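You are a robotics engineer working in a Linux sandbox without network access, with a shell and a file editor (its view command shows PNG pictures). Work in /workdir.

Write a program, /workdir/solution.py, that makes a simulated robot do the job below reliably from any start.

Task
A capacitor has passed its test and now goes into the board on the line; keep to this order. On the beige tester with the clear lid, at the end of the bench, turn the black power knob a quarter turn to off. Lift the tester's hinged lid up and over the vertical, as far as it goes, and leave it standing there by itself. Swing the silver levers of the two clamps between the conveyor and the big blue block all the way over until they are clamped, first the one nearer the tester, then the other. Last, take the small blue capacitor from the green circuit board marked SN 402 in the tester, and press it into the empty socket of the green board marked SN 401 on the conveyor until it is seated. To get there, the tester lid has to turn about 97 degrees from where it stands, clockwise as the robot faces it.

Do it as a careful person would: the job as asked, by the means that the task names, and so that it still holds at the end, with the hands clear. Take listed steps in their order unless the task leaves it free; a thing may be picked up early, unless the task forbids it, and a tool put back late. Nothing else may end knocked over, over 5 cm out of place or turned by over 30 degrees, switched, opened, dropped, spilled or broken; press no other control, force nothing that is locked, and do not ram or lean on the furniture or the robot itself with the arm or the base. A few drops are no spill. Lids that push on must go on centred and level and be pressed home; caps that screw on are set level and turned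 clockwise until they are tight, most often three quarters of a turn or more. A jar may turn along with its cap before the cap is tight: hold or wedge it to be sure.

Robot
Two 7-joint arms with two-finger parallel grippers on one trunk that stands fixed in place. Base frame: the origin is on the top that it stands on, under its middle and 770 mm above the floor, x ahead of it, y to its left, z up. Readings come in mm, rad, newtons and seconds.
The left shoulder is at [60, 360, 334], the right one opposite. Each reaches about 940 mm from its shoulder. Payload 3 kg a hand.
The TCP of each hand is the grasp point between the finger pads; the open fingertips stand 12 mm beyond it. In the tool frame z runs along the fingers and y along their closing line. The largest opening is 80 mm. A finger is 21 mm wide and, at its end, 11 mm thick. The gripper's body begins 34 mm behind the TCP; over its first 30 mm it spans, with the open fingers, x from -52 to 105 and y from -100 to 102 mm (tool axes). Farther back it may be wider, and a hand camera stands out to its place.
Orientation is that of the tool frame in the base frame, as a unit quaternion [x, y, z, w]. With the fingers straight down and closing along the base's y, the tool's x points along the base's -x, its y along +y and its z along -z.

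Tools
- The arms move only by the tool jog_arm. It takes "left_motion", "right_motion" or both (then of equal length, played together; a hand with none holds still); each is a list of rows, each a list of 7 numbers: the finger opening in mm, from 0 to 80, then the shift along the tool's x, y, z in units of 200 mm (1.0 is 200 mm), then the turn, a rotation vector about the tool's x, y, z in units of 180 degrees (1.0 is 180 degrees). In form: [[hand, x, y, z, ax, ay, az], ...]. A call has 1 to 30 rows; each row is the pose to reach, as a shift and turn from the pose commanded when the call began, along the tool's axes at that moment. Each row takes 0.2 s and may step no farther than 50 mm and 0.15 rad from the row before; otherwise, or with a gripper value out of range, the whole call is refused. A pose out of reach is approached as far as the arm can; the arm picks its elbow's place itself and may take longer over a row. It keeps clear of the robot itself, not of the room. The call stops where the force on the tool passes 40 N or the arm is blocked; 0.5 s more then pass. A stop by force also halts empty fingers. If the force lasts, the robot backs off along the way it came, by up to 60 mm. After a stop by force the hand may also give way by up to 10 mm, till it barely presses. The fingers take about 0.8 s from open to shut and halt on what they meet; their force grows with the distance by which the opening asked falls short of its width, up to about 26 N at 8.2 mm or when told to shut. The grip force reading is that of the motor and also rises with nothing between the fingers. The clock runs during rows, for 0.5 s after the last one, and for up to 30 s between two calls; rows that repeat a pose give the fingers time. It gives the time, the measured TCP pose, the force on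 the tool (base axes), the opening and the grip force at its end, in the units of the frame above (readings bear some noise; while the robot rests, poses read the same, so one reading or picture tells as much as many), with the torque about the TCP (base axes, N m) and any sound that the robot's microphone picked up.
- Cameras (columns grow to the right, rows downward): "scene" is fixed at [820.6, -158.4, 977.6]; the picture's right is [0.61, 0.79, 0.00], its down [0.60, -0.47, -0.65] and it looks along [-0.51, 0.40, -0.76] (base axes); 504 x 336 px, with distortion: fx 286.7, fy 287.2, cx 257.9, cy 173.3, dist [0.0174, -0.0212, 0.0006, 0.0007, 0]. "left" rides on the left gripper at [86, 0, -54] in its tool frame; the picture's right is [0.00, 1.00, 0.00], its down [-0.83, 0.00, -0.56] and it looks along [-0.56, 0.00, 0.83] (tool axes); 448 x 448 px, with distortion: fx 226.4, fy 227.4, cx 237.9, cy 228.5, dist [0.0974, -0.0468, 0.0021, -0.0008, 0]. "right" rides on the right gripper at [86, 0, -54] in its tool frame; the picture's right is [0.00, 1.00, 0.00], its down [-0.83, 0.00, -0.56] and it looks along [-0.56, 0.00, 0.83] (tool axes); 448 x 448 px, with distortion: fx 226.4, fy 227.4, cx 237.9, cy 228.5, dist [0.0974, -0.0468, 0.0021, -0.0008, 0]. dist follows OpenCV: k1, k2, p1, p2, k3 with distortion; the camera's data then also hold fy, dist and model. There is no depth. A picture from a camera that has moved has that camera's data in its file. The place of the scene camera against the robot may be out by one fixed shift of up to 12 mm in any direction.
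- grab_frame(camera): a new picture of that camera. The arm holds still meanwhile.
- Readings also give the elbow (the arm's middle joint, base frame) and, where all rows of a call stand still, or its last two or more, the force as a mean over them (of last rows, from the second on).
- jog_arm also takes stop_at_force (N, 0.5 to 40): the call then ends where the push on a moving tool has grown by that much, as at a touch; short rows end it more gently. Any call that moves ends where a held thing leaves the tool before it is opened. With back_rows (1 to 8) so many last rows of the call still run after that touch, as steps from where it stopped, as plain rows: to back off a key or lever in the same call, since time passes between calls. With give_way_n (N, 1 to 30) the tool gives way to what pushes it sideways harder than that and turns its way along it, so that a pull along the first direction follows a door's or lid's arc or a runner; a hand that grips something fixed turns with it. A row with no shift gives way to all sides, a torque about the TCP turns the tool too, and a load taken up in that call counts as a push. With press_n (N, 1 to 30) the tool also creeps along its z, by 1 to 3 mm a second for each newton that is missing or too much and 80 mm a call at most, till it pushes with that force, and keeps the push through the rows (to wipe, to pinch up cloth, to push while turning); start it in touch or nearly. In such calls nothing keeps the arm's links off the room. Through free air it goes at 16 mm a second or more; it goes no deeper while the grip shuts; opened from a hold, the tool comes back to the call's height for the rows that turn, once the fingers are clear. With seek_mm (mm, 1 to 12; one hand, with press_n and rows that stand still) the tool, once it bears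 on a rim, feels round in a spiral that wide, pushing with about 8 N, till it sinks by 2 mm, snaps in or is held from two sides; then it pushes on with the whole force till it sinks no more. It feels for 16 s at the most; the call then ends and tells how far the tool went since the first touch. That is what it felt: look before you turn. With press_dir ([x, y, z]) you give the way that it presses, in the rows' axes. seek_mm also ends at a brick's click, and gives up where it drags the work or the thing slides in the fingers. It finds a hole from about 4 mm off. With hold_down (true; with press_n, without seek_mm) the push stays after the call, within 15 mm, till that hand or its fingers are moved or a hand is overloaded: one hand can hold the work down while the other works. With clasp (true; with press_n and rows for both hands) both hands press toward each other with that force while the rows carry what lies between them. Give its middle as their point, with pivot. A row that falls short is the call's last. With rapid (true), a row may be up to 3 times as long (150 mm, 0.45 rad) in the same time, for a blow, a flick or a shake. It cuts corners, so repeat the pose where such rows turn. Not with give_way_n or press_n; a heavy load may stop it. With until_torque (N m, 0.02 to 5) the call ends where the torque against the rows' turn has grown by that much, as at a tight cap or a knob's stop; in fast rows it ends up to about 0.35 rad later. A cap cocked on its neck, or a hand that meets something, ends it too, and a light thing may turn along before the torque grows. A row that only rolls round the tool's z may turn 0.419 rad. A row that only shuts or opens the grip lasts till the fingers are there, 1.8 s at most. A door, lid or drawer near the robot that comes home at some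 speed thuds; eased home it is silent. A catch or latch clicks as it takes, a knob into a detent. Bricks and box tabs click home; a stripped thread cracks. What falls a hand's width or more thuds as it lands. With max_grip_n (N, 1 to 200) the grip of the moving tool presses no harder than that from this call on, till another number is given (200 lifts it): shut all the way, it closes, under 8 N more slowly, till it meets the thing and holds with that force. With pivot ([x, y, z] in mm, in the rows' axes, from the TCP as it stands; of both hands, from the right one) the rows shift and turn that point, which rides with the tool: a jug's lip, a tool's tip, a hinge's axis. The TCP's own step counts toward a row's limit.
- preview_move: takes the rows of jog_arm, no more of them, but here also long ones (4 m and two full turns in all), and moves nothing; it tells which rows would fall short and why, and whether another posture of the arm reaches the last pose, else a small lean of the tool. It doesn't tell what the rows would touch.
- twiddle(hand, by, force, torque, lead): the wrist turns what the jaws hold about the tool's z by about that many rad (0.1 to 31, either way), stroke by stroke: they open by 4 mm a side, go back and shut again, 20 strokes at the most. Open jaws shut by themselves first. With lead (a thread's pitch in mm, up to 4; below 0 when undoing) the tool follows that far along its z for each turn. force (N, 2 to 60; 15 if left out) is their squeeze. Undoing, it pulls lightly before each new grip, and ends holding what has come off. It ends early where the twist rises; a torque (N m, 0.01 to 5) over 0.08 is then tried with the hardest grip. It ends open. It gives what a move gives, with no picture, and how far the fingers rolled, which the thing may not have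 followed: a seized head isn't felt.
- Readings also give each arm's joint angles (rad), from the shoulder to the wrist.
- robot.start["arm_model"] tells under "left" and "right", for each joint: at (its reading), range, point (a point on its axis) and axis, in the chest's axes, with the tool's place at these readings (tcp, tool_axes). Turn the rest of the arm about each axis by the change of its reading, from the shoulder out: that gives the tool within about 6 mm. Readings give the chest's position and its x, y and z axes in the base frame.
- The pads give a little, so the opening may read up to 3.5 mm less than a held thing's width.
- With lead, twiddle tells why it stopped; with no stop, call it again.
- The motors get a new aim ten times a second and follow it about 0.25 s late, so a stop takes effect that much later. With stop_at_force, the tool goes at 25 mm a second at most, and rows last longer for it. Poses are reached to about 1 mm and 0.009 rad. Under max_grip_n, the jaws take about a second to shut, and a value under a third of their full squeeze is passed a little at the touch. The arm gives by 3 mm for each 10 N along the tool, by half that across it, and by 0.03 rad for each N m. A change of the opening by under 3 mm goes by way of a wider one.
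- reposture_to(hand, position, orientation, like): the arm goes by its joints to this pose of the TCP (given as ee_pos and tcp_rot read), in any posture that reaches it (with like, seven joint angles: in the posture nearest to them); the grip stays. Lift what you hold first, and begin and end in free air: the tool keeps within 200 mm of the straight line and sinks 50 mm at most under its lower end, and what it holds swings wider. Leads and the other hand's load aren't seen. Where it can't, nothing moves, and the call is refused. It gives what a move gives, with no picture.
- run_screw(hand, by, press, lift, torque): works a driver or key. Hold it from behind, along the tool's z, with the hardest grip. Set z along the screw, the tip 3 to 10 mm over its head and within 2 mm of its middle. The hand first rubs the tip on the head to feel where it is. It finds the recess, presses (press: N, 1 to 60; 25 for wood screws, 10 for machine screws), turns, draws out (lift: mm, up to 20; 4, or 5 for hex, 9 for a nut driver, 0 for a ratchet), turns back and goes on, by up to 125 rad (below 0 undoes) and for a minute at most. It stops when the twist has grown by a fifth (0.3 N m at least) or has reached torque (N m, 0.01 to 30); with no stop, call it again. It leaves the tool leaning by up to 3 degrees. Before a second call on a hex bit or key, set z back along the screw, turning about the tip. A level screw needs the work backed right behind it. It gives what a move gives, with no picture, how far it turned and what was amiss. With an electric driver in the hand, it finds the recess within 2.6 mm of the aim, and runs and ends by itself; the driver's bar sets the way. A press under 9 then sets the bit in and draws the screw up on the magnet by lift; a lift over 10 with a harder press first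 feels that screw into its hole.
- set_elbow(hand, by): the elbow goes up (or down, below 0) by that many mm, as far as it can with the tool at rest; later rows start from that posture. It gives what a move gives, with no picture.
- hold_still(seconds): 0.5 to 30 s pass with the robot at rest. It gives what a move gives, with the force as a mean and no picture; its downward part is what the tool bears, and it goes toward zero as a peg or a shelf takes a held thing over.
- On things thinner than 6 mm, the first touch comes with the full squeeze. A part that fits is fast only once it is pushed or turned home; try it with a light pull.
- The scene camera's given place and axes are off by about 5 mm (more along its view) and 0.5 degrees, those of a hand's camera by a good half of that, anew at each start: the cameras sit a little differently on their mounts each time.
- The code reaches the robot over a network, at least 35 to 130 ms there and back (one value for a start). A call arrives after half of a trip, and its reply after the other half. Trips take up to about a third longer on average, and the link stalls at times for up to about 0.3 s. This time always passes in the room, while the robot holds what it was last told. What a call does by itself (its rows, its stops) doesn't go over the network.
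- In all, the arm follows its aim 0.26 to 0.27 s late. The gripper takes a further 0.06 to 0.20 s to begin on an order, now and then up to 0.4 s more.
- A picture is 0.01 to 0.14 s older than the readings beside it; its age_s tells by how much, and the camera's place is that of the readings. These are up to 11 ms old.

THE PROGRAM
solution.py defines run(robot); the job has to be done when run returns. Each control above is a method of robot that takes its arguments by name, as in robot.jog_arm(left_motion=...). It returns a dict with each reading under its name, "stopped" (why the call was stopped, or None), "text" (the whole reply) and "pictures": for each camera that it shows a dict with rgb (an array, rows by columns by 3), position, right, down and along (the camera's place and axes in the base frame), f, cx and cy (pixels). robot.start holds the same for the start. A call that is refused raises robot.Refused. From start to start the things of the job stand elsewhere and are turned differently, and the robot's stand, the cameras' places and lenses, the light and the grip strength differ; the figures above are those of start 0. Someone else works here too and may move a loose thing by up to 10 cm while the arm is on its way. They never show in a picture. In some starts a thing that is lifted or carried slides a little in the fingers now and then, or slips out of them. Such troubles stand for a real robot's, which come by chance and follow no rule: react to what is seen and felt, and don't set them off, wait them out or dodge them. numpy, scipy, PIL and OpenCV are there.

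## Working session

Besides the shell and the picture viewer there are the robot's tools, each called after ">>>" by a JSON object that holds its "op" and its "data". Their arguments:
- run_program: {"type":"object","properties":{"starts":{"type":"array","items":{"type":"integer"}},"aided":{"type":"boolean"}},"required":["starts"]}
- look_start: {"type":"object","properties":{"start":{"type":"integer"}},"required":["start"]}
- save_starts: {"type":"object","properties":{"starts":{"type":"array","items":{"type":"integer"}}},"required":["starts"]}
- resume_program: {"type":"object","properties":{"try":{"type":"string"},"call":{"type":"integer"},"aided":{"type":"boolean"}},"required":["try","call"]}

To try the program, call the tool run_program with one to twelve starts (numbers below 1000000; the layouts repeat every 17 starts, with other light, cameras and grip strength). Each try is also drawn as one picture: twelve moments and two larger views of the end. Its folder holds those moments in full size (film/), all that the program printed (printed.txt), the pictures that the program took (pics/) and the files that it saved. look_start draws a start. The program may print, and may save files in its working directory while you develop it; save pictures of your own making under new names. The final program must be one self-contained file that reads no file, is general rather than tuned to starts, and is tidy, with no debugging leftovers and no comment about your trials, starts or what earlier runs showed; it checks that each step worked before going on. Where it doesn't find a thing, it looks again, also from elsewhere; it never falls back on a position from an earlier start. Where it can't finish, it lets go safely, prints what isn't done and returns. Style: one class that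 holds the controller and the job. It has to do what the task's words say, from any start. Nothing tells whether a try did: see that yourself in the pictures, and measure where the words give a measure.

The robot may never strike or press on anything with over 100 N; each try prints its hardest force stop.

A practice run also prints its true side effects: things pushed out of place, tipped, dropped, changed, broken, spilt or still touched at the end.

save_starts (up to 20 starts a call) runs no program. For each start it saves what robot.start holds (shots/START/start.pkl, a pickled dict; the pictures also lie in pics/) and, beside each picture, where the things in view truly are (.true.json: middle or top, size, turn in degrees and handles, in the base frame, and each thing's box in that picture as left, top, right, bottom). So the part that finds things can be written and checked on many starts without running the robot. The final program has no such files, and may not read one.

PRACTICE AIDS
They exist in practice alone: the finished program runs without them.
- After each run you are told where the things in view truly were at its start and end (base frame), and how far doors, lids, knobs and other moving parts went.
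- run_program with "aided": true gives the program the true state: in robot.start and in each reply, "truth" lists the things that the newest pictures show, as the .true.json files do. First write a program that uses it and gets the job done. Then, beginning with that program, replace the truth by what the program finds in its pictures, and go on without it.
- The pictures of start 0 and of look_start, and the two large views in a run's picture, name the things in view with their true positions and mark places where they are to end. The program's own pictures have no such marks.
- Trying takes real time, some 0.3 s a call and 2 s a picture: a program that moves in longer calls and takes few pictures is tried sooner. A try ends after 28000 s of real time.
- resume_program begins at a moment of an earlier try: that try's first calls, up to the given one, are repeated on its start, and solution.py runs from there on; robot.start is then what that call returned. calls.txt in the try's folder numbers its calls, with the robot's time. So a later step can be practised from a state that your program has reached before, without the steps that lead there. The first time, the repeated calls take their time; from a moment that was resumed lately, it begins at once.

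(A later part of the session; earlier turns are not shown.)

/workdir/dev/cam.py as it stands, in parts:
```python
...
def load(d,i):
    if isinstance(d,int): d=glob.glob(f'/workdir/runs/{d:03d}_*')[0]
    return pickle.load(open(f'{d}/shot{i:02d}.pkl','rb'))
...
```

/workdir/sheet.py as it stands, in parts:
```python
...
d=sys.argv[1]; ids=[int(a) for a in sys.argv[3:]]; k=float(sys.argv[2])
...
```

```bash
cd /workdir; ls; ls dev runs; cat dev/p_shapes.py; cat dev/p_vision.py
```

```text
ba.py
crop.py
dev
mont.py
pics
runs
sheet.py
shots
solution.py
start0
t.py
tbl.py
v
dev:
base.py
calib.pkl
cam.py
e1.py
e2.py
e3.py
e4.py
e5.py
e6.py
e7.py
p_shapes.py
p_vision.py
vtest.py

runs:
002_start0
003_start0
004_start0
005_start0
006_start0
007_start0
008_start0
008_start5
008_start8
009_start0
009_start8
"""Switch the tester off, open its lid, close both clamps and move the capacitor to the line's board.

The left arm does the job; the right one makes room. Things are found by laying edge models of them
over the hand camera's pictures. Lengths are in mm, angles in degrees, forces in N. A pose of a
thing is [x, y, z, yaw, pitch, roll] in the base frame.
"""
import cv2
import numpy as np
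from scipy.optimize import least_squares
from scipy.spatial.transform import Rotation

X, Y, Z = np.eye(3)
NONE = np.zeros(3)
GREY, GREEN, BLUE = 0, 1, 2


def turn(axis, degrees):
    return Rotation.from_rotvec(np.radians(degrees) * np.asarray(axis, float)).as_matrix()


def axes(pose):
    return turn(Z, pose[3]) @ turn(Y, pose[4]) @ turn(X, pose[5])


def place(pose, points):
    return np.asarray(points, float) @ axes(pose).T + pose[:3]


def tool_axes(yaw, pitch=0.0, roll=0.0):
    """Fingers down; at yaw 0 they close along y, and the camera looks ahead from the near side."""
    return turn(Z, yaw) @ turn(Y, 180 + pitch) @ turn(X, roll)


def wrap(degrees, period=360.0):
    return (degrees + period / 2) % period - period / 2


# A shape has one row for each sample on an edge: its point, the edge's direction, the side on which
# the channel is higher, a face that must be turned to the camera, one that must be turned away,
# the channel, and the signed radius where the edge is the outline of a rod.

def edge(a, b, bright, channel=GREY, seen=NONE, hidden=NONE, radius=0.0, step=3.0):
    a, b = np.array(a, float), np.array(b, float)
    length = np.linalg.norm(b - a)
    count = max(2, int(length / step))
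    return np.array([[*(a + (b - a) * t), *((b - a) / length), *bright, *seen, *hidden, channel, radius]
                     for t in (np.arange(count) + 0.5) / count])


def patch(x0, x1, y0, y1, z, sign, channel=GREY, foot=None, step=3.0):
    """A rectangle that is brighter (sign 1) or darker (-1) than its ground; with foot, a low block."""
    rows = []
    for a, b, out in (((x0, y0 + 1), (x0, y1 - 1), -X), ((x1, y0 + 1), (x1, y1 - 1), X),
                      ((x0 + 1, y0), (x1 - 1, y0), -Y), ((x0 + 1, y1), (x1 - 1, y1), Y)):
        rows.append(edge((*a, z), (*b, z), -sign * out, channel, hidden=NONE if foot is None else out, step=step))
        if foot is not None:
            rows.append(edge((*a, foot), (*b, foot), -sign * out, channel, seen=out, step=step))
    return np.vstack(rows)


def rod(a, b, radius, sign, step=3.0):
    return np.vstack([edge(a, b, (sign, 0, 0), radius=r, step=step) for r in (radius, -radius)])


def turned(shape, rotation, about=NONE):
    shape = shape.copy()
    shape[:, :3] -= about
    shape[:, :15] = (shape[:, :15].reshape(-1, 3) @ rotation.T).reshape(-1, 15)
    shape[:, :3] += about
    return shape

    # ------------------------------------------------------------------ pictures

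    def develop(self, picture, tool, gap):
        """A picture with its colour channels and the pose of the hand that took it."""
        rgb = picture["rgb"].astype(np.float32)
        pale = (rgb.min(2) > 0.7 * rgb.max(2)) & (rgb.max(2) > 70) & (rgb.max(2) < 245)
        if pale.any():
            rgb *= rgb[pale].mean() / rgb[pale].mean(0)
        r, g, b = cv2.split(rgb)
        grey = (r + g + b) / 3
        return dict(picture, tool=tool, gap=gap, colour=rgb,
                    channels=np.dstack([grey, 2 * (g - r), b - (r + g) / 2]),
                    frame=np.array([picture["right"], picture["down"], picture["along"]], float))

    def camera(self, view, mount=None):
        """The camera's place and axes, corrected for how it sits on its mount."""
        if mount is None:
            mount = self.mount if view["tool"] is not None else np.zeros(6)
        tilt = Rotation.from_rotvec(np.radians(mount[3:])).as_matrix()
        return view["position"] + mount[:3] @ view["frame"], tilt @ view["frame"]

    def project(self, view, points, mount=None):
        position, frame = self.camera(view, mount)
        local = (points - position) @ frame.T
        depth = np.maximum(local[..., 2], 1e-3)
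        x, y = np.clip(local[..., 0] / depth, -1.5, 1.5), np.clip(local[..., 1] / depth, -1.5, 1.5)
        k1, k2, p1, p2, k3 = view["dist"]
        r = x * x + y * y
        radial = 1 + np.minimum(r, 2.2) * np.polyval([k3, k2, k1], np.minimum(r, 2.2))
        return np.stack([view["f"] * (x * radial + 2 * p1 * x * y + p2 * (r + 2 * x * x)) + view["cx"],
                         view["fy"] * (y * radial + p1 * (r + 2 * y * y) + 2 * p2 * x * y) + view["cy"]], -1)

    def on_level(self, view, pixels, z):
        """Where the rays through these pixels meet the level z."""
        position, frame = self.camera(view)
        lens = np.array([[view["f"], 0, view["cx"]], [0, view["fy"], view["cy"]], [0, 0, 1]])
        flat = cv2.undistortPoints(np.asarray(pixels, float).reshape(-1, 1, 2), lens, np.array(view["dist"], float))
        rays = np.c_[flat.reshape(-1, 2), np.ones(len(flat))] @ frame
        return position + rays * (z - position[2]) / np.minimum(rays[:, 2:], -0.05)

    def in_sight(self, view, points, pixels, margin):
        """Which points lie in the picture and not behind the hand's own fingers."""
        height, width = view["channels"].shape[:2]
        sight = ((pixels > margin) & (pixels < np.array([width, height]) - 1 - margin)).all(-1)
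        if view["tool"] is not None:
            origin, rotation = view["tool"]
            eye = (self.camera(view)[0] - origin) @ rotation
            ray = (points - origin) @ rotation - eye
            for side in (FINGER_WIDTH / 2, -FINGER_WIDTH / 2):
                share = (side - eye[0]) / np.minimum(ray[..., 0], -1e-6)
                y, z = eye[1] + share * ray[..., 1], eye[2] + share * ray[..., 2]
                sight &= (share > 1) | (z > FINGERTIP + 1.5) | ((abs(y) < view["gap"] / 2 - 2) & (z > -25))
        return sight

    def match(self, view, shape, pose, reach, contrast=0.035):
        """Looks across each visible edge sample for its edge, up to reach pixels either way.

        Gives the samples' points in the thing's frame, their normals and the places found in the
        picture, and whether an edge was found there.
        """
        rotation = axes(pose)
        sight = (self.camera(view)[0] - pose[:3]) @ rotation - shape[:, :3]
        sight /= np.linalg.norm(sight, axis=1, keepdims=True)
        points, along, bright = shape[:, :3].copy(), shape[:, 3:6], shape[:, 6:9].copy()
        rods = shape[:, 16] != 0
        across = np.cross(along[rods], sight[rods]) * shape[rods, 16:]
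        across /= np.linalg.norm(across, axis=1, keepdims=True)
        points[rods] += across * abs(shape[rods, 16:])
        bright[rods] = -across * bright[rods, :1]
        world = place(pose, points)
        pixels = self.project(view, world)
        tangent = self.project(view, world + along @ rotation.T * 0.5) - pixels
        tangent /= np.linalg.norm(tangent, axis=1, keepdims=True) + 1e-9
        normal = tangent[:, ::-1] * [1, -1]
        normal *= np.sign((normal * (self.project(view, world + bright @ rotation.T * 0.5) - pixels)).sum(1))[:, None]
        use = (((shape[:, 9:12] * sight).sum(1) >= 0) & ((shape[:, 12:15] * sight).sum(1) <= 0)
               & self.in_sight(view, world, pixels, 4))
        points, pixels, normal, tangent = points[use], pixels[use], normal[use], tangent[use]
        if not use.any():
            return points, normal, pixels, np.zeros(0, bool)
        offsets = np.arange(-reach - 1.5, reach + 1.6, 0.5)
        samples = 0
        for shift in (-1, 0, 1):
            grid = (pixels + shift * tangent)[:, None] + offsets[:, None] * normal[:, None]
            samples += cv2.remap(view["channels"], grid.astype(np.float32), None, cv2.INTER_CUBIC,
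                                 borderMode=cv2.BORDER_REPLICATE) / 3
        index = np.arange(len(points))
        profile = samples[index, :, shape[use, 15].astype(int)]
        slope = (profile[:, 4:] + profile[:, 3:-1] - profile[:, 1:-3] - profile[:, :-4]) / 3
        offsets = offsets[2:-2]
        peaks = (slope[:, 1:-1] >= slope[:, :-2]) & (slope[:, 1:-1] > slope[:, 2:])
        rating = np.where(peaks, slope[:, 1:-1], 0) * np.exp(-0.7 * (offsets[1:-1] / reach) ** 2)
        best = rating.argmax(1) + 1
        before, top, after = (slope[index, best + k] for k in (-1, 0, 1))
        found = (rating.max(1) > 0) & (top > contrast * (samples[index, best + 2, GREY] + 30))
        fine = np.clip((before - after) / np.minimum(2 * (before + after - 2 * top), -1e-6), -0.5, 0.5)
        return points, normal, pixels + (offsets[best] + 0.5 * fine)[:, None] * normal, found

    def agreement(self, views, shape, pose, within=1.0):
        """The share of the shape's visible edge samples that the pictures bear out."""
        hits = total = 0
        for view in views:
            points, normal, pixels, found = self.match(view, shape, pose, within + 1)
            miss = ((self.project(view, place(pose, points)) - pixels) * normal).sum(1)
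            hits, total = hits + (found & (abs(miss) < within)).sum(), total + len(found)
        return hits / max(total, 0.25 * len(shape) * len(views))

    def fit(self, things, reaches=(8, 5, 3, 2, 2), calibrate=False):
        """Refines the poses of things, each (views, shape, pose, leeway of the pose's six numbers).

        With calibrate, the camera's seat on its mount is refined along with them.
        """
        guesses = [np.array(pose, float) for _, _, pose, _ in things]
        leeway = np.concatenate([thing[3] for thing in things] + [MOUNT_LEEWAY * calibrate])
        prior = np.concatenate(guesses + [np.zeros(6)])
        state = np.concatenate(guesses + [self.mount])
        free = leeway > 0

        def residuals(values):
            state[free] = values
            misses = [((self.project(view, place(state[6 * k:6 * k + 6], points), state[-6:]) - pixels)
                       * normal).sum(1) for k, view, points, normal, pixels in matches]
            return np.concatenate(misses + [0.5 * (state - prior)[free] / leeway[free]])

        for reach in reaches:
            matches = []
            for k, (views, shape, _, _) in enumerate(things):
                for view in views:
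                    points, normal, pixels, found = self.match(view, shape, state[6 * k:6 * k + 6], reach)
                    matches.append((k, view, points[found], normal[found], pixels[found]))
            state[free] = least_squares(residuals, state[free], loss="cauchy", f_scale=0.2 * reach, max_nfev=8).x
            self.mount = state[-6:].copy()
        return [state[6 * k:6 * k + 6].copy() for k in range(len(things))]

    def sweep(self, view, shape, z, centre, span, yaws, scale, count=1):
        """Tries a flat shape at all places within span of centre on the level z, at these yaws.

        Gives the best (rating, pose) pairs, no two of them at the same place.
        """
        extent = int(np.linalg.norm(shape[:, :2], axis=1).max() / scale) + 2
        cells = (np.arange(2 * (int(span / scale) + extent) + 1) - int(span / scale) - extent) * scale
        grid = np.stack(np.meshgrid(centre[0] + cells, centre[1] + cells, [z], indexing="ij"), -1)[:, :, 0]
        pixels = self.project(view, grid)
        level = cv2.remap(cv2.GaussianBlur(view["channels"][..., GREY], (0, 0), 0.8), pixels.astype(np.float32),
                          None, cv2.INTER_LINEAR, borderMode=cv2.BORDER_REPLICATE)
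        field = np.dstack(np.gradient(cv2.GaussianBlur(np.log(np.maximum(level, 0) + 30), (0, 0), 1.0)))
        field *= self.in_sight(view, grid, pixels, 2)[..., None] / (np.linalg.norm(field, axis=2, keepdims=True) + 0.03)
        shape = shape[(shape[:, 15] == GREY) & (shape[:, 16] == 0) & ~shape[:, 9:12].any(1)]
        ratings = []
        for yaw in yaws:
            rows = turned(shape, turn(Z, yaw))
            stencil = np.zeros((2 * extent + 1, 2 * extent + 1, 2), np.float32)
            np.add.at(stencil, tuple(np.rint(rows[:, :2] / scale).astype(int).T + extent), rows[:, 6:8] / len(rows))
            ratings.append(cv2.matchTemplate(field.astype(np.float32), stencil, cv2.TM_CCORR))
        rating, which, results = np.max(ratings, 0), np.argmax(ratings, 0), []
        for _ in range(count):
            i, j = np.unravel_index(rating.argmax(), rating.shape)
            results.append((rating[i, j], np.array([*grid[i + extent, j + extent], yaws[which[i, j]], 0, 0])))
            rating[max(i - extent, 0):i + extent, max(j - extent, 0):j + extent] = -1
        return results
```

```bash
cd /workdir; cat dev/vtest.py; cat dev/base.py; cat dev/cam.py; cat sheet.py
```

```text
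import sys,pickle,glob; sys.path.insert(0,'/workdir/dev')
from cam import ld, pad
exec(open('/workdir/dev/p_shapes.py').read())
FINGER_WIDTH=21.;FINGERTIP=12.;MOUNT_LEEWAY=np.array([4,4,4,.3,.3,.3])
exec("class V:\n    mount=np.zeros(6)\n"+open('/workdir/dev/p_vision.py').read())
np.set_printoptions(precision=2, suppress=True, linewidth=160)
def lv(v,d,i):
    p=ld(d,i); h=p['cam']; return v.develop(p,(p[h+'_p'],Rotation.from_quat(p[h+'_q']).as_matrix()),p[h+'_gap'])
def draw(v,view,items,k=3,box=None,reach=2):
    im=cv2.resize(view['rgb'][:,:,::-1],None,fx=k,fy=k,interpolation=cv2.INTER_CUBIC); allp=[]
    for shape,pose in items:
        pts,n,px,f=v.match(view,shape,pose,reach); q=v.project(view,place(pose,pts)); allp.append(q)
        for a,b,ok,nn in zip(q,px,f,n):
            good=ok and abs((a-b)@nn)<1
            cv2.circle(im,tuple(np.rint((a+.5)*k-.5).astype(int)),1,(0,255,255) if good else (0,0,255),-1)
    if box is None: return im
    c=np.vstack(allp).mean(0); x,y=np.clip(c-box/2,0,448-box).astype(int); return im[y*k:(y+box)*k,x*k:(x+box)*k]
def refine(v,sets,name,e,reach=2.5,zfree=True):
    "offset along the bright side and in z of one edge"
    d=np.zeros(2); rodlike=e[0,16]!=0
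    b=e[0,6:9] if not rodlike else np.cross(e[0,3:6],Z)/np.linalg.norm(np.cross(e[0,3:6],Z))
    for it in range(4):
        s=e.copy(); s[:,:3]+=d[0]*b+d[1]*Z; M=[];tot=0
        for views,pose in sets:
            for w in views:
                pts,n,px,f=v.match(w,s,pose,reach); M.append((w,pose,pts[f],n[f],px[f])); tot+=len(f)
        if sum(len(m[2]) for m in M)<5: print(name,'none'); return
        r=least_squares(lambda x:np.concatenate([((v.project(w,place(pose,pts+x[0]*b+x[1]*Z))-px)*n).sum(1) for w,pose,pts,n,px in M]+[[(x[1]+d[1])*(0.05 if zfree else 100)]]),[0,0.],loss='cauchy',f_scale=.4); d+=r.x
    print(name,'mid',e[:,:3].mean(0),'->',e[:,:3].mean(0)+d[0]*b+d[1]*Z,'n %d/%d'%(len(r.fun),tot),'mad %.2f'%np.median(abs(r.fun)))
def split(shape):
    key=np.c_[shape[:,3:]]; cut=np.where(abs(np.diff(key,axis=0)).sum(1)>1e-6)[0]+1; return np.split(shape,cut)
import numpy as np, cv2, pickle
from scipy.spatial.transform import Rotation as Rot
np.set_printoptions(precision=1, suppress=True, linewidth=160)
DOWN = Rot.from_quat([0, 1, 0, 0])
def ori(yaw=0., pitch=0., roll=0.):
    return Rot.from_euler('z', yaw, degrees=True) * DOWN * Rot.from_euler('y', pitch, degrees=True) * Rot.from_euler('x', roll, degrees=True)
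def RV(ax, deg): return Rot.from_rotvec(np.array(ax, float) * np.radians(deg))
class B:
    def __init__(s, robot):
        s.r = robot; s.last = dict(robot.start); s.n = 0; s.sync = False; s.quiet = False
        s.gap = {h: (80. if s.last[h + '_finger_gap'] > 78 else s.last[h + '_finger_gap']) for h in ('left', 'right')}
        s.cmd = {h: (s.pos(h), s.rot(h)) for h in ('left', 'right')}
    def pos(s, h): return np.array(s.last[h + '_ee_pos'], float)
    def rot(s, h): return Rot.from_quat(s.last[h + '_tcp_rot'])
    def F(s, h): return np.array(s.last[h + '_force'], float)
    def take(s, rep):
        s.last.update(rep); return rep
    def line(s, h, p, R, step, turn=0.12):
        p0, R0 = s.cmd[h]
        rv = (R0.inv() * R).as_rotvec()
        n = int(max(1, np.ceil(np.linalg.norm(p - p0) / step), np.ceil(np.linalg.norm(rv) / turn)))
        return [(p0 + (p - p0) * k / n, R0 * Rot.from_rotvec(rv * k / n)) for k in range(1, n + 1)]
    def go(s, h, p=None, R=None, gap=None, step=35., hold=1, **kw):
        p = s.cmd[h][0] if p is None else np.array(p, float); R = s.cmd[h][1] if R is None else R
        L = s.line(h, p, R, step)
        return s.path(h, L + [L[-1]] * hold, gap, **kw)
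    def path(s, h, L, gap=None, **kw):
        if gap is not None: s.gap[h] = gap
        M=[]; prev=s.cmd[h]
        for p,R in L:
            rv=(prev[1].inv()*R).as_rotvec(); n=int(max(1,np.ceil(np.linalg.norm(p-prev[0])/45),np.ceil(np.linalg.norm(rv)/0.14)))
            M+=[(prev[0]+(p-prev[0])*k/n,prev[1]*Rot.from_rotvec(rv*k/n)) for k in range(1,n+1)]; prev=(p,R)
        L=M
        for i in range(0, len(L), 24):
            p0, R0 = s.cmd[h]; l = L[i:i + 24]
            rows = [[float(s.gap[h]), *map(float, R0.inv().apply(p - p0) / 200), *map(float, (R0.inv() * R).as_rotvec() / np.pi)] for p, R in l]
            rep = s.take(s.r.jog_arm(**{h + '_motion': rows}, **kw))
            s.cmd[h] = l[-1]
            if rep['stopped']: break
        s.say(h, rep, *L[-1])
        if rep['stopped'] or (s.sync and True) or any(k in kw for k in ('press_n', 'give_way_n')): s.cmd[h] = (s.pos(h), s.rot(h))
        return rep
    def still(s, h, t=0.5):
        rep = s.take(s.r.hold_still(seconds=t)); s.say(h, rep, *s.cmd[h])
    def say(s, h, rep, p, R):
        if s.quiet and not rep['stopped'] and np.linalg.norm(s.pos(h)-p)<6: return
        ex = {k: v for k, v in rep.items() if not k.startswith(('left', 'right', 'chest')) and k not in ('t', 'text', 'stopped', 'pictures', 'truth', 'stops so far') and not k.startswith('stopped in')}
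        print(f"t={rep['t']:.1f}", h[0], s.pos(h), 'e', s.pos(h) - p, np.degrees((s.rot(h) * R.inv()).as_rotvec()), 'F', s.F(h), 'T', s.last[h + '_torque'], 'g', s.last[h + '_finger_gap'], s.last[h + '_grip_force'], (rep['stopped'] or '')[:110], ex or '')
    def q(s, h): print('   q', s.last[h + '_joint angles'], s.last[h + '_elbow'])
    def snap(s, cam, tag=''):
        rep = s.take(s.r.grab_frame(camera=cam)); pic = rep['pictures'][cam]
        d = dict(pic); d['cam'] = cam; d['tag'] = tag; d['truth'] = rep.get('truth')
        for h in ('left', 'right'): d[h + '_p'] = s.pos(h); d[h + '_q'] = s.rot(h).as_quat(); d[h + '_gap'] = s.last[h + '_finger_gap']
        pickle.dump(d, open(f'shot{s.n:02d}.pkl', 'wb')); s.n += 1
        return d
    def truth(s, name):
        for t in s.last['truth']:
            if t['name'] == name: return t
import pickle,cv2,numpy as np,glob
np.set_printoptions(precision=2, suppress=True, linewidth=160)
def load(d,i):
    if isinstance(d,int): d=glob.glob(f'/workdir/runs/{d:03d}_*')[0]
    return pickle.load(open(f'{d}/shot{i:02d}.pkl','rb'))
def Rm(p): return np.array([p['right'],p['down'],p['along']],float)
def K(p): return np.array([[p['f'],0,p['cx']],[0,p['fy'],p['cy']],[0,0,1.]])
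def proj(p,X):
    X=np.asarray(X,float); c=(X-p['position'])@Rm(p).T
    x=c[...,0]/c[...,2]; y=c[...,1]/c[...,2]; k1,k2,p1,p2,k3=p['dist']; r=x*x+y*y
    f=1+k1*r+k2*r*r+k3*r**3
    return np.stack([p['f']*(x*f+2*p1*x*y+p2*(r+2*x*x))+p['cx'],p['fy']*(y*f+p1*(r+2*y*y)+2*p2*x*y)+p['cy']],-1)
def ray(p,uv):
    n=cv2.undistortPoints(np.array(uv,float).reshape(-1,1,2),K(p),np.array(p['dist'],float)).reshape(-1,2)
    d=np.c_[n,np.ones(len(n))]@Rm(p); return d/np.linalg.norm(d,axis=1,keepdims=True)
def onz(p,uv,z):
    d=ray(p,uv); return p['position']+d*((z-p['position'][2])/d[:,2:])
def tri(obs):
    A=np.zeros((3,3));b=np.zeros(3)
    for p,uv in obs:
        d=ray(p,uv)[0]; M=np.eye(3)-np.outer(d,d); A+=M; b+=M@p['position']
    X=np.linalg.solve(A,b); return X,[np.round(np.linalg.norm(proj(p,X)-uv),1) for p,uv in obs]
def ortho(p,x0,x1,y0,y1,z,k=4,grid=10):
    xs=np.arange(x0,x1,1/k); ys=np.arange(y0,y1,1/k)
    X=np.stack([*np.meshgrid(xs,ys,indexing='ij'),np.full((len(xs),len(ys)),z)],-1)
    uv=proj(p,X).astype(np.float32)
    im=cv2.remap(p['rgb'][:,:,::-1].copy(),uv[...,0],uv[...,1],cv2.INTER_CUBIC)
    if grid:
        for x in range(int(np.ceil(x0/grid)*grid),int(x1),grid):
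            r=int((x-x0)*k); cv2.line(im,(0,r),(8,r),(0,0,255)); 
            if x%(2*grid)==0: cv2.putText(im,str(x),(9,r+4),0,0.4,(0,0,255))
            for y in range(int(np.ceil(y0/grid)*grid),int(y1),grid): im[r,int((y-y0)*k)]=(0,0,255)
        for y in range(int(np.ceil(y0/grid)*grid),int(y1),grid):
            c=int((y-y0)*k); cv2.line(im,(c,0),(c,8),(0,0,255))
            if y%(2*grid)==0: cv2.putText(im,str(y),(c-10,20),0,0.4,(0,0,255))
    return im
from scipy.spatial.transform import Rotation as Rot
def ld(d,i): return pickle.load(open(f'/workdir/runs/{d}/shot{i:02d}.pkl','rb'))
def fix(p,c):
    q=dict(p); R=Rm(p); q['position']=p['position']+c[:3]@R; R2=Rot.from_rotvec(np.radians(c[3:6])).as_matrix()@R
    q['right'],q['down'],q['along']=R2
    if len(c)>6: q['f']=p['f']+c[6]; q['fy']=p['fy']+c[6]; q['cx']=p['cx']+c[7]; q['cy']=p['cy']+c[8]
    return q
def med(P,*a,**k): return np.median([ortho(p,*a,**k) for p in P],0).astype(np.uint8)
def oo(P,cx,cy,x0,x1,y0,y1,z,k,g=5):
    Q=[dict(p,position=p['position']-[cx,cy,0]) for p in P]
    return med(Q,x0,x1,y0,y1,z,k,g)
def pad(ims,axis):
    m=max(i.shape[1-axis] for i in ims)
    return np.concatenate([np.pad(i,((0,m-i.shape[0] if axis else 0),(0,0 if axis else m-i.shape[1]),(0,0))) for i in ims],axis)
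import pickle,cv2,numpy as np,sys,glob
d=sys.argv[1]; ids=[int(a) for a in sys.argv[3:]]; k=float(sys.argv[2])
ims=[]
for i in ids:
    f=glob.glob(f'{d}/**/shot{i:02d}.pkl',recursive=True)[0]
    p=pickle.load(open(f,'rb')); im=np.zeros((448,504 if p['cam']=='scene' else 448,3),np.uint8); a=p['rgb'][:,:,::-1]; im[:a.shape[0],:a.shape[1]]=a
    im=cv2.resize(im,(int(448*k),int(448*k)),interpolation=cv2.INTER_CUBIC); cv2.putText(im,str(i),(5,25),0,0.8,(0,0,255),2); ims.append(im)
c=3 if k<1.3 else 2
c=min(c,len(ims))
while len(ims)%c: ims.append(ims[0]*0)
cv2.imwrite('v/s.png',np.vstack([np.hstack(ims[i:i+c]) for i in range(0,len(ims),c)]))
```

View /workdir/start0/pics/000_scene.png

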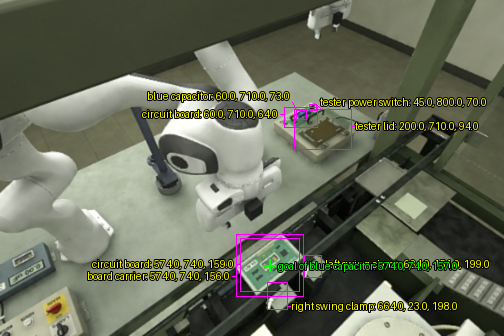

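```bash
cd /workdir; cat dev/e6.py; cat dev/e7.py; cat shots/0/pics/000_left.true.json | python3 -c "import json,sys; [print(t) for t in (lambda d: d if isinstance(d,list) else d.get('things',d))(json.load(sys.stdin))]"; cat shots/0/pics/000_right.true.json | python3 -c "import json,sys; [print(t) for t in (lambda d: d if isinstance(d,list) else d.get('things',d))(json.load(sys.stdin))]"; python3 sheet.py runs/008_start0 1 0 1 2 3 4 5 6 7 8
```

```text
def run(robot):
    b = B(robot); h='right'; b.gap['left']=0
    def cap(): return [(t['name'],t['centre'],t.get('yaw'),t.get('tilt'),t.get('now')) for t in b.last['truth'] if 'capac' in t['name'] or 'contact' in t['name']]
    h='left'
    b.go(h,[75,710,320],ori(-90)); b.snap(h)
    b.path(h,[(np.array([60+r*np.cos(a),360+r*np.sin(a),320]),ori(-90)) for r,a in zip(np.linspace(350,588,24),np.radians(np.linspace(87,-29,24)))]); b.q(h)
    b.go(h,[574,72,260]); b.snap(h); b.snap('right'); print(cap())
    b.go(h,[574,72,195]); b.snap(h); print(cap())
    c=np.array(b.truth('blue capacitor')['centre']); d=np.array([574,74,0])-c; d[2]=0
    b.go(h,b.cmd[h][0]+d); b.snap(h); print(cap())
    p=b.cmd[h][0].copy()
    for z in (188,186,184,183,182,181,180,179,178,177,176,175,174,173,172):
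        p[2]=z; r=b.go(h,p.copy(),step=3,hold=3); b.snap(h); print(cap())
        if r['stopped'] or b.F(h)[2]>28: break
    b.go(h,gap=40,hold=3); b.go(h,p+[0,0,60]); b.snap(h); print(cap())
def run(robot):
    b = B(robot); h='left'; b.sync=b.quiet=True
    b.go('right',[400,-350,420],ori(0),80)
    def look(T,yaw,dist,pitch=0,roll=0,off=(0,0)):
        R=ori(yaw,pitch,roll); d=R.apply([-0.56+off[0]+0.3,off[1],0.9]); d/=np.linalg.norm(d)
        p=np.array(T,float)-d*dist-R.apply([86,0,-54]); b.go(h,p,R); b.snap(h)
    b.go(h,[-100,700,250],ori(0)); b.go(h,[-150,700,200],ori(90))
    for g in (80,60,40):
        b.go(h,gap=g,hold=3); b.snap(h)
    b.go(h,[0,720,330],ori(0),80)
    b.path(h,[(np.array([60+r*np.cos(a),360+r*np.sin(a),350]),ori(0)) for r,a in zip(np.linspace(360,588,24),np.radians(np.linspace(95,-29,24)))])
    T=np.array(robot.start['truth'][0]['centre']); T=np.array([t for t in robot.start['truth'] if 'SN 401' in t['name']][0]['top'])
    for a in [(0,300),(0,200),(0,150),(45,200),(70,180),(0,200,15,0),(0,200,-15,15),(-45,200),(-90,200),(-90,150),(-90,220,-15,-15),(-135,220),(-170,220)]: look(T,*a)
    for a in [(-170,220),(-135,220),(-90,220),(-45,220),(0,220),(45,220)]: look(T+[93,-14,43],*a)
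    for D in [(93,52,43),(93,-75,43)]:
        for a in [(0,160),(-56,160),(-120,160)]: look(T+D,*a)
{'name': 'tester power switch', 'centre': [45.0, 800.0, 70.0], 'handles': [[45.0, 800.0, 75.0]], 'moves': 'turns', 'axis': [0.0, 0.0, -1.0], 'pivot': [45.0, 800.0, 60.0], 'now': 90.0, 'shut_open': [0.0, 90.0], 'box': [237, 102, 260, 122]}
{'name': 'tester lid', 'centre': [200.0, 710.0, 94.0], 'handles': [[150.0, 710.0, 138.0]], 'moves': 'turns', 'axis': [0.0, 1.0, 0.0], 'pivot': [287.0, 710.0, 70.0], 'now': -0.0, 'shut_open': [0.0, 100.0], 'box': [136, 156, 260, 233]}
{'name': 'left swing clamp', 'centre': [664.0, 151.0, 199.0], 'handles': [[676.0, 111.0, 212.0]], 'moves': 'turns', 'axis': [0.0, 0.0, 1.0], 'pivot': [667.0, 126.0, 198.0], 'now': 0.0, 'shut_open': [0.0, 58.0], 'box': [-14, 360, 19, 381]}
{'name': 'right swing clamp', 'centre': [664.0, 23.0, 198.0], 'handles': [[676.0, -16.0, 210.0]], 'moves': 'turns', 'axis': [0.0, 0.0, 1.0], 'pivot': [667.0, -1.0, 196.0], 'now': 0.0, 'shut_open': [0.0, 58.0]}
{'name': 'blue capacitor', 'centre': [60.0, 710.0, 73.0], 'size': [50.0, 19.0, 22.0], 'yaw': -90.0, 'tilt': 0, 'foot_top_z': [62.0, 85.0], 'box': [181, 115, 212, 130]}
{'name': 'board SN 401 socket', 'top': [574.0, 74.0, 157.0], 'size': [52.0, 21.0], 'yaw': -90.0}
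{'name': 'circuit board', 'centre': [574.0, 74.0, 159.0], 'size': [158.0, 82.0, 8.0], 'yaw': -90.0, 'tilt': 0, 'foot_top_z': [155.0, 163.0], 'box': [-17, 329, 6, 347]}
{'name': 'board carrier', 'centre': [574.0, 74.0, 156.0], 'size': [178.0, 100.0, 9.0], 'yaw': -90.0, 'tilt': 0, 'foot_top_z': [151.0, 160.0], 'box': [-17, 327, 14, 349]}
{'name': 'circuit board', 'centre': [60.0, 710.0, 64.0], 'size': [158.0, 82.0, 8.0], 'yaw': -90.0, 'tilt': 0, 'foot_top_z': [59.0, 68.0], 'box': [148, 94, 242, 146]}
{'name': 'test button', 'centre': [48.0, 615.0, 65.0], 'handles': [[48.0, 615.0, 69.0]], 'moves': 'slides', 'axis': [0.0, 0.0, -1.0], 'now': -0.0, 'shut_open': [0.0, 3.0], 'box': [135, 106, 149, 120]}
{'name': 'tester power switch', 'centre': [45.0, 800.0, 70.0], 'handles': [[45.0, 800.0, 75.0]], 'moves': 'turns', 'axis': [0.0, 0.0, -1.0], 'pivot': [45.0, 800.0, 60.0], 'now': 90.0, 'shut_open': [0.0, 90.0]}
{'name': 'tester lid', 'centre': [200.0, 710.0, 94.0], 'handles': [[150.0, 710.0, 138.0]], 'moves': 'turns', 'axis': [0.0, 1.0, 0.0], 'pivot': [287.0, 710.0, 70.0], 'now': -0.0, 'shut_open': [0.0, 100.0]}
{'name': 'left swing clamp', 'centre': [664.0, 151.0, 199.0], 'handles': [[676.0, 111.0, 212.0]], 'moves': 'turns', 'axis': [0.0, 0.0, 1.0], 'pivot': [667.0, 126.0, 198.0], 'now': 0.0, 'shut_open': [0.0, 58.0], 'box': [290, 231, 343, 264]}
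{'name': 'right swing clamp', 'centre': [664.0, 23.0, 198.0], 'handles': [[676.0, -16.0, 210.0]], 'moves': 'turns', 'axis': [0.0, 0.0, 1.0], 'pivot': [667.0, -1.0, 196.0], 'now': 0.0, 'shut_open': [0.0, 58.0], 'box': [208, 232, 258, 264]}
{'name': 'blue capacitor', 'centre': [60.0, 710.0, 73.0], 'size': [50.0, 19.0, 22.0], 'yaw': -90.0, 'tilt': 0, 'foot_top_z': [62.0, 85.0]}
{'name': 'board SN 401 socket', 'top': [574.0, 74.0, 157.0], 'size': [52.0, 21.0], 'yaw': -90.0}
{'name': 'circuit board', 'centre': [574.0, 74.0, 159.0], 'size': [158.0, 82.0, 8.0], 'yaw': -90.0, 'tilt': 0, 'foot_top_z': [155.0, 163.0], 'box': [217, 152, 333, 207]}
{'name': 'board carrier', 'centre': [574.0, 74.0, 156.0], 'size': [178.0, 100.0, 9.0], 'yaw': -90.0, 'tilt': 0, 'foot_top_z': [151.0, 160.0], 'box': [209, 145, 343, 213]}
{'name': 'circuit board', 'centre': [60.0, 710.0, 64.0], 'size': [158.0, 82.0, 8.0], 'yaw': -90.0, 'tilt': 0, 'foot_top_z': [59.0, 68.0]}
{'name': 'test button', 'centre': [48.0, 615.0, 65.0], 'handles': [[48.0, 615.0, 69.0]], 'moves': 'slides', 'axis': [0.0, 0.0, -1.0], 'now': -0.0, 'shut_open': [0.0, 3.0]}
```

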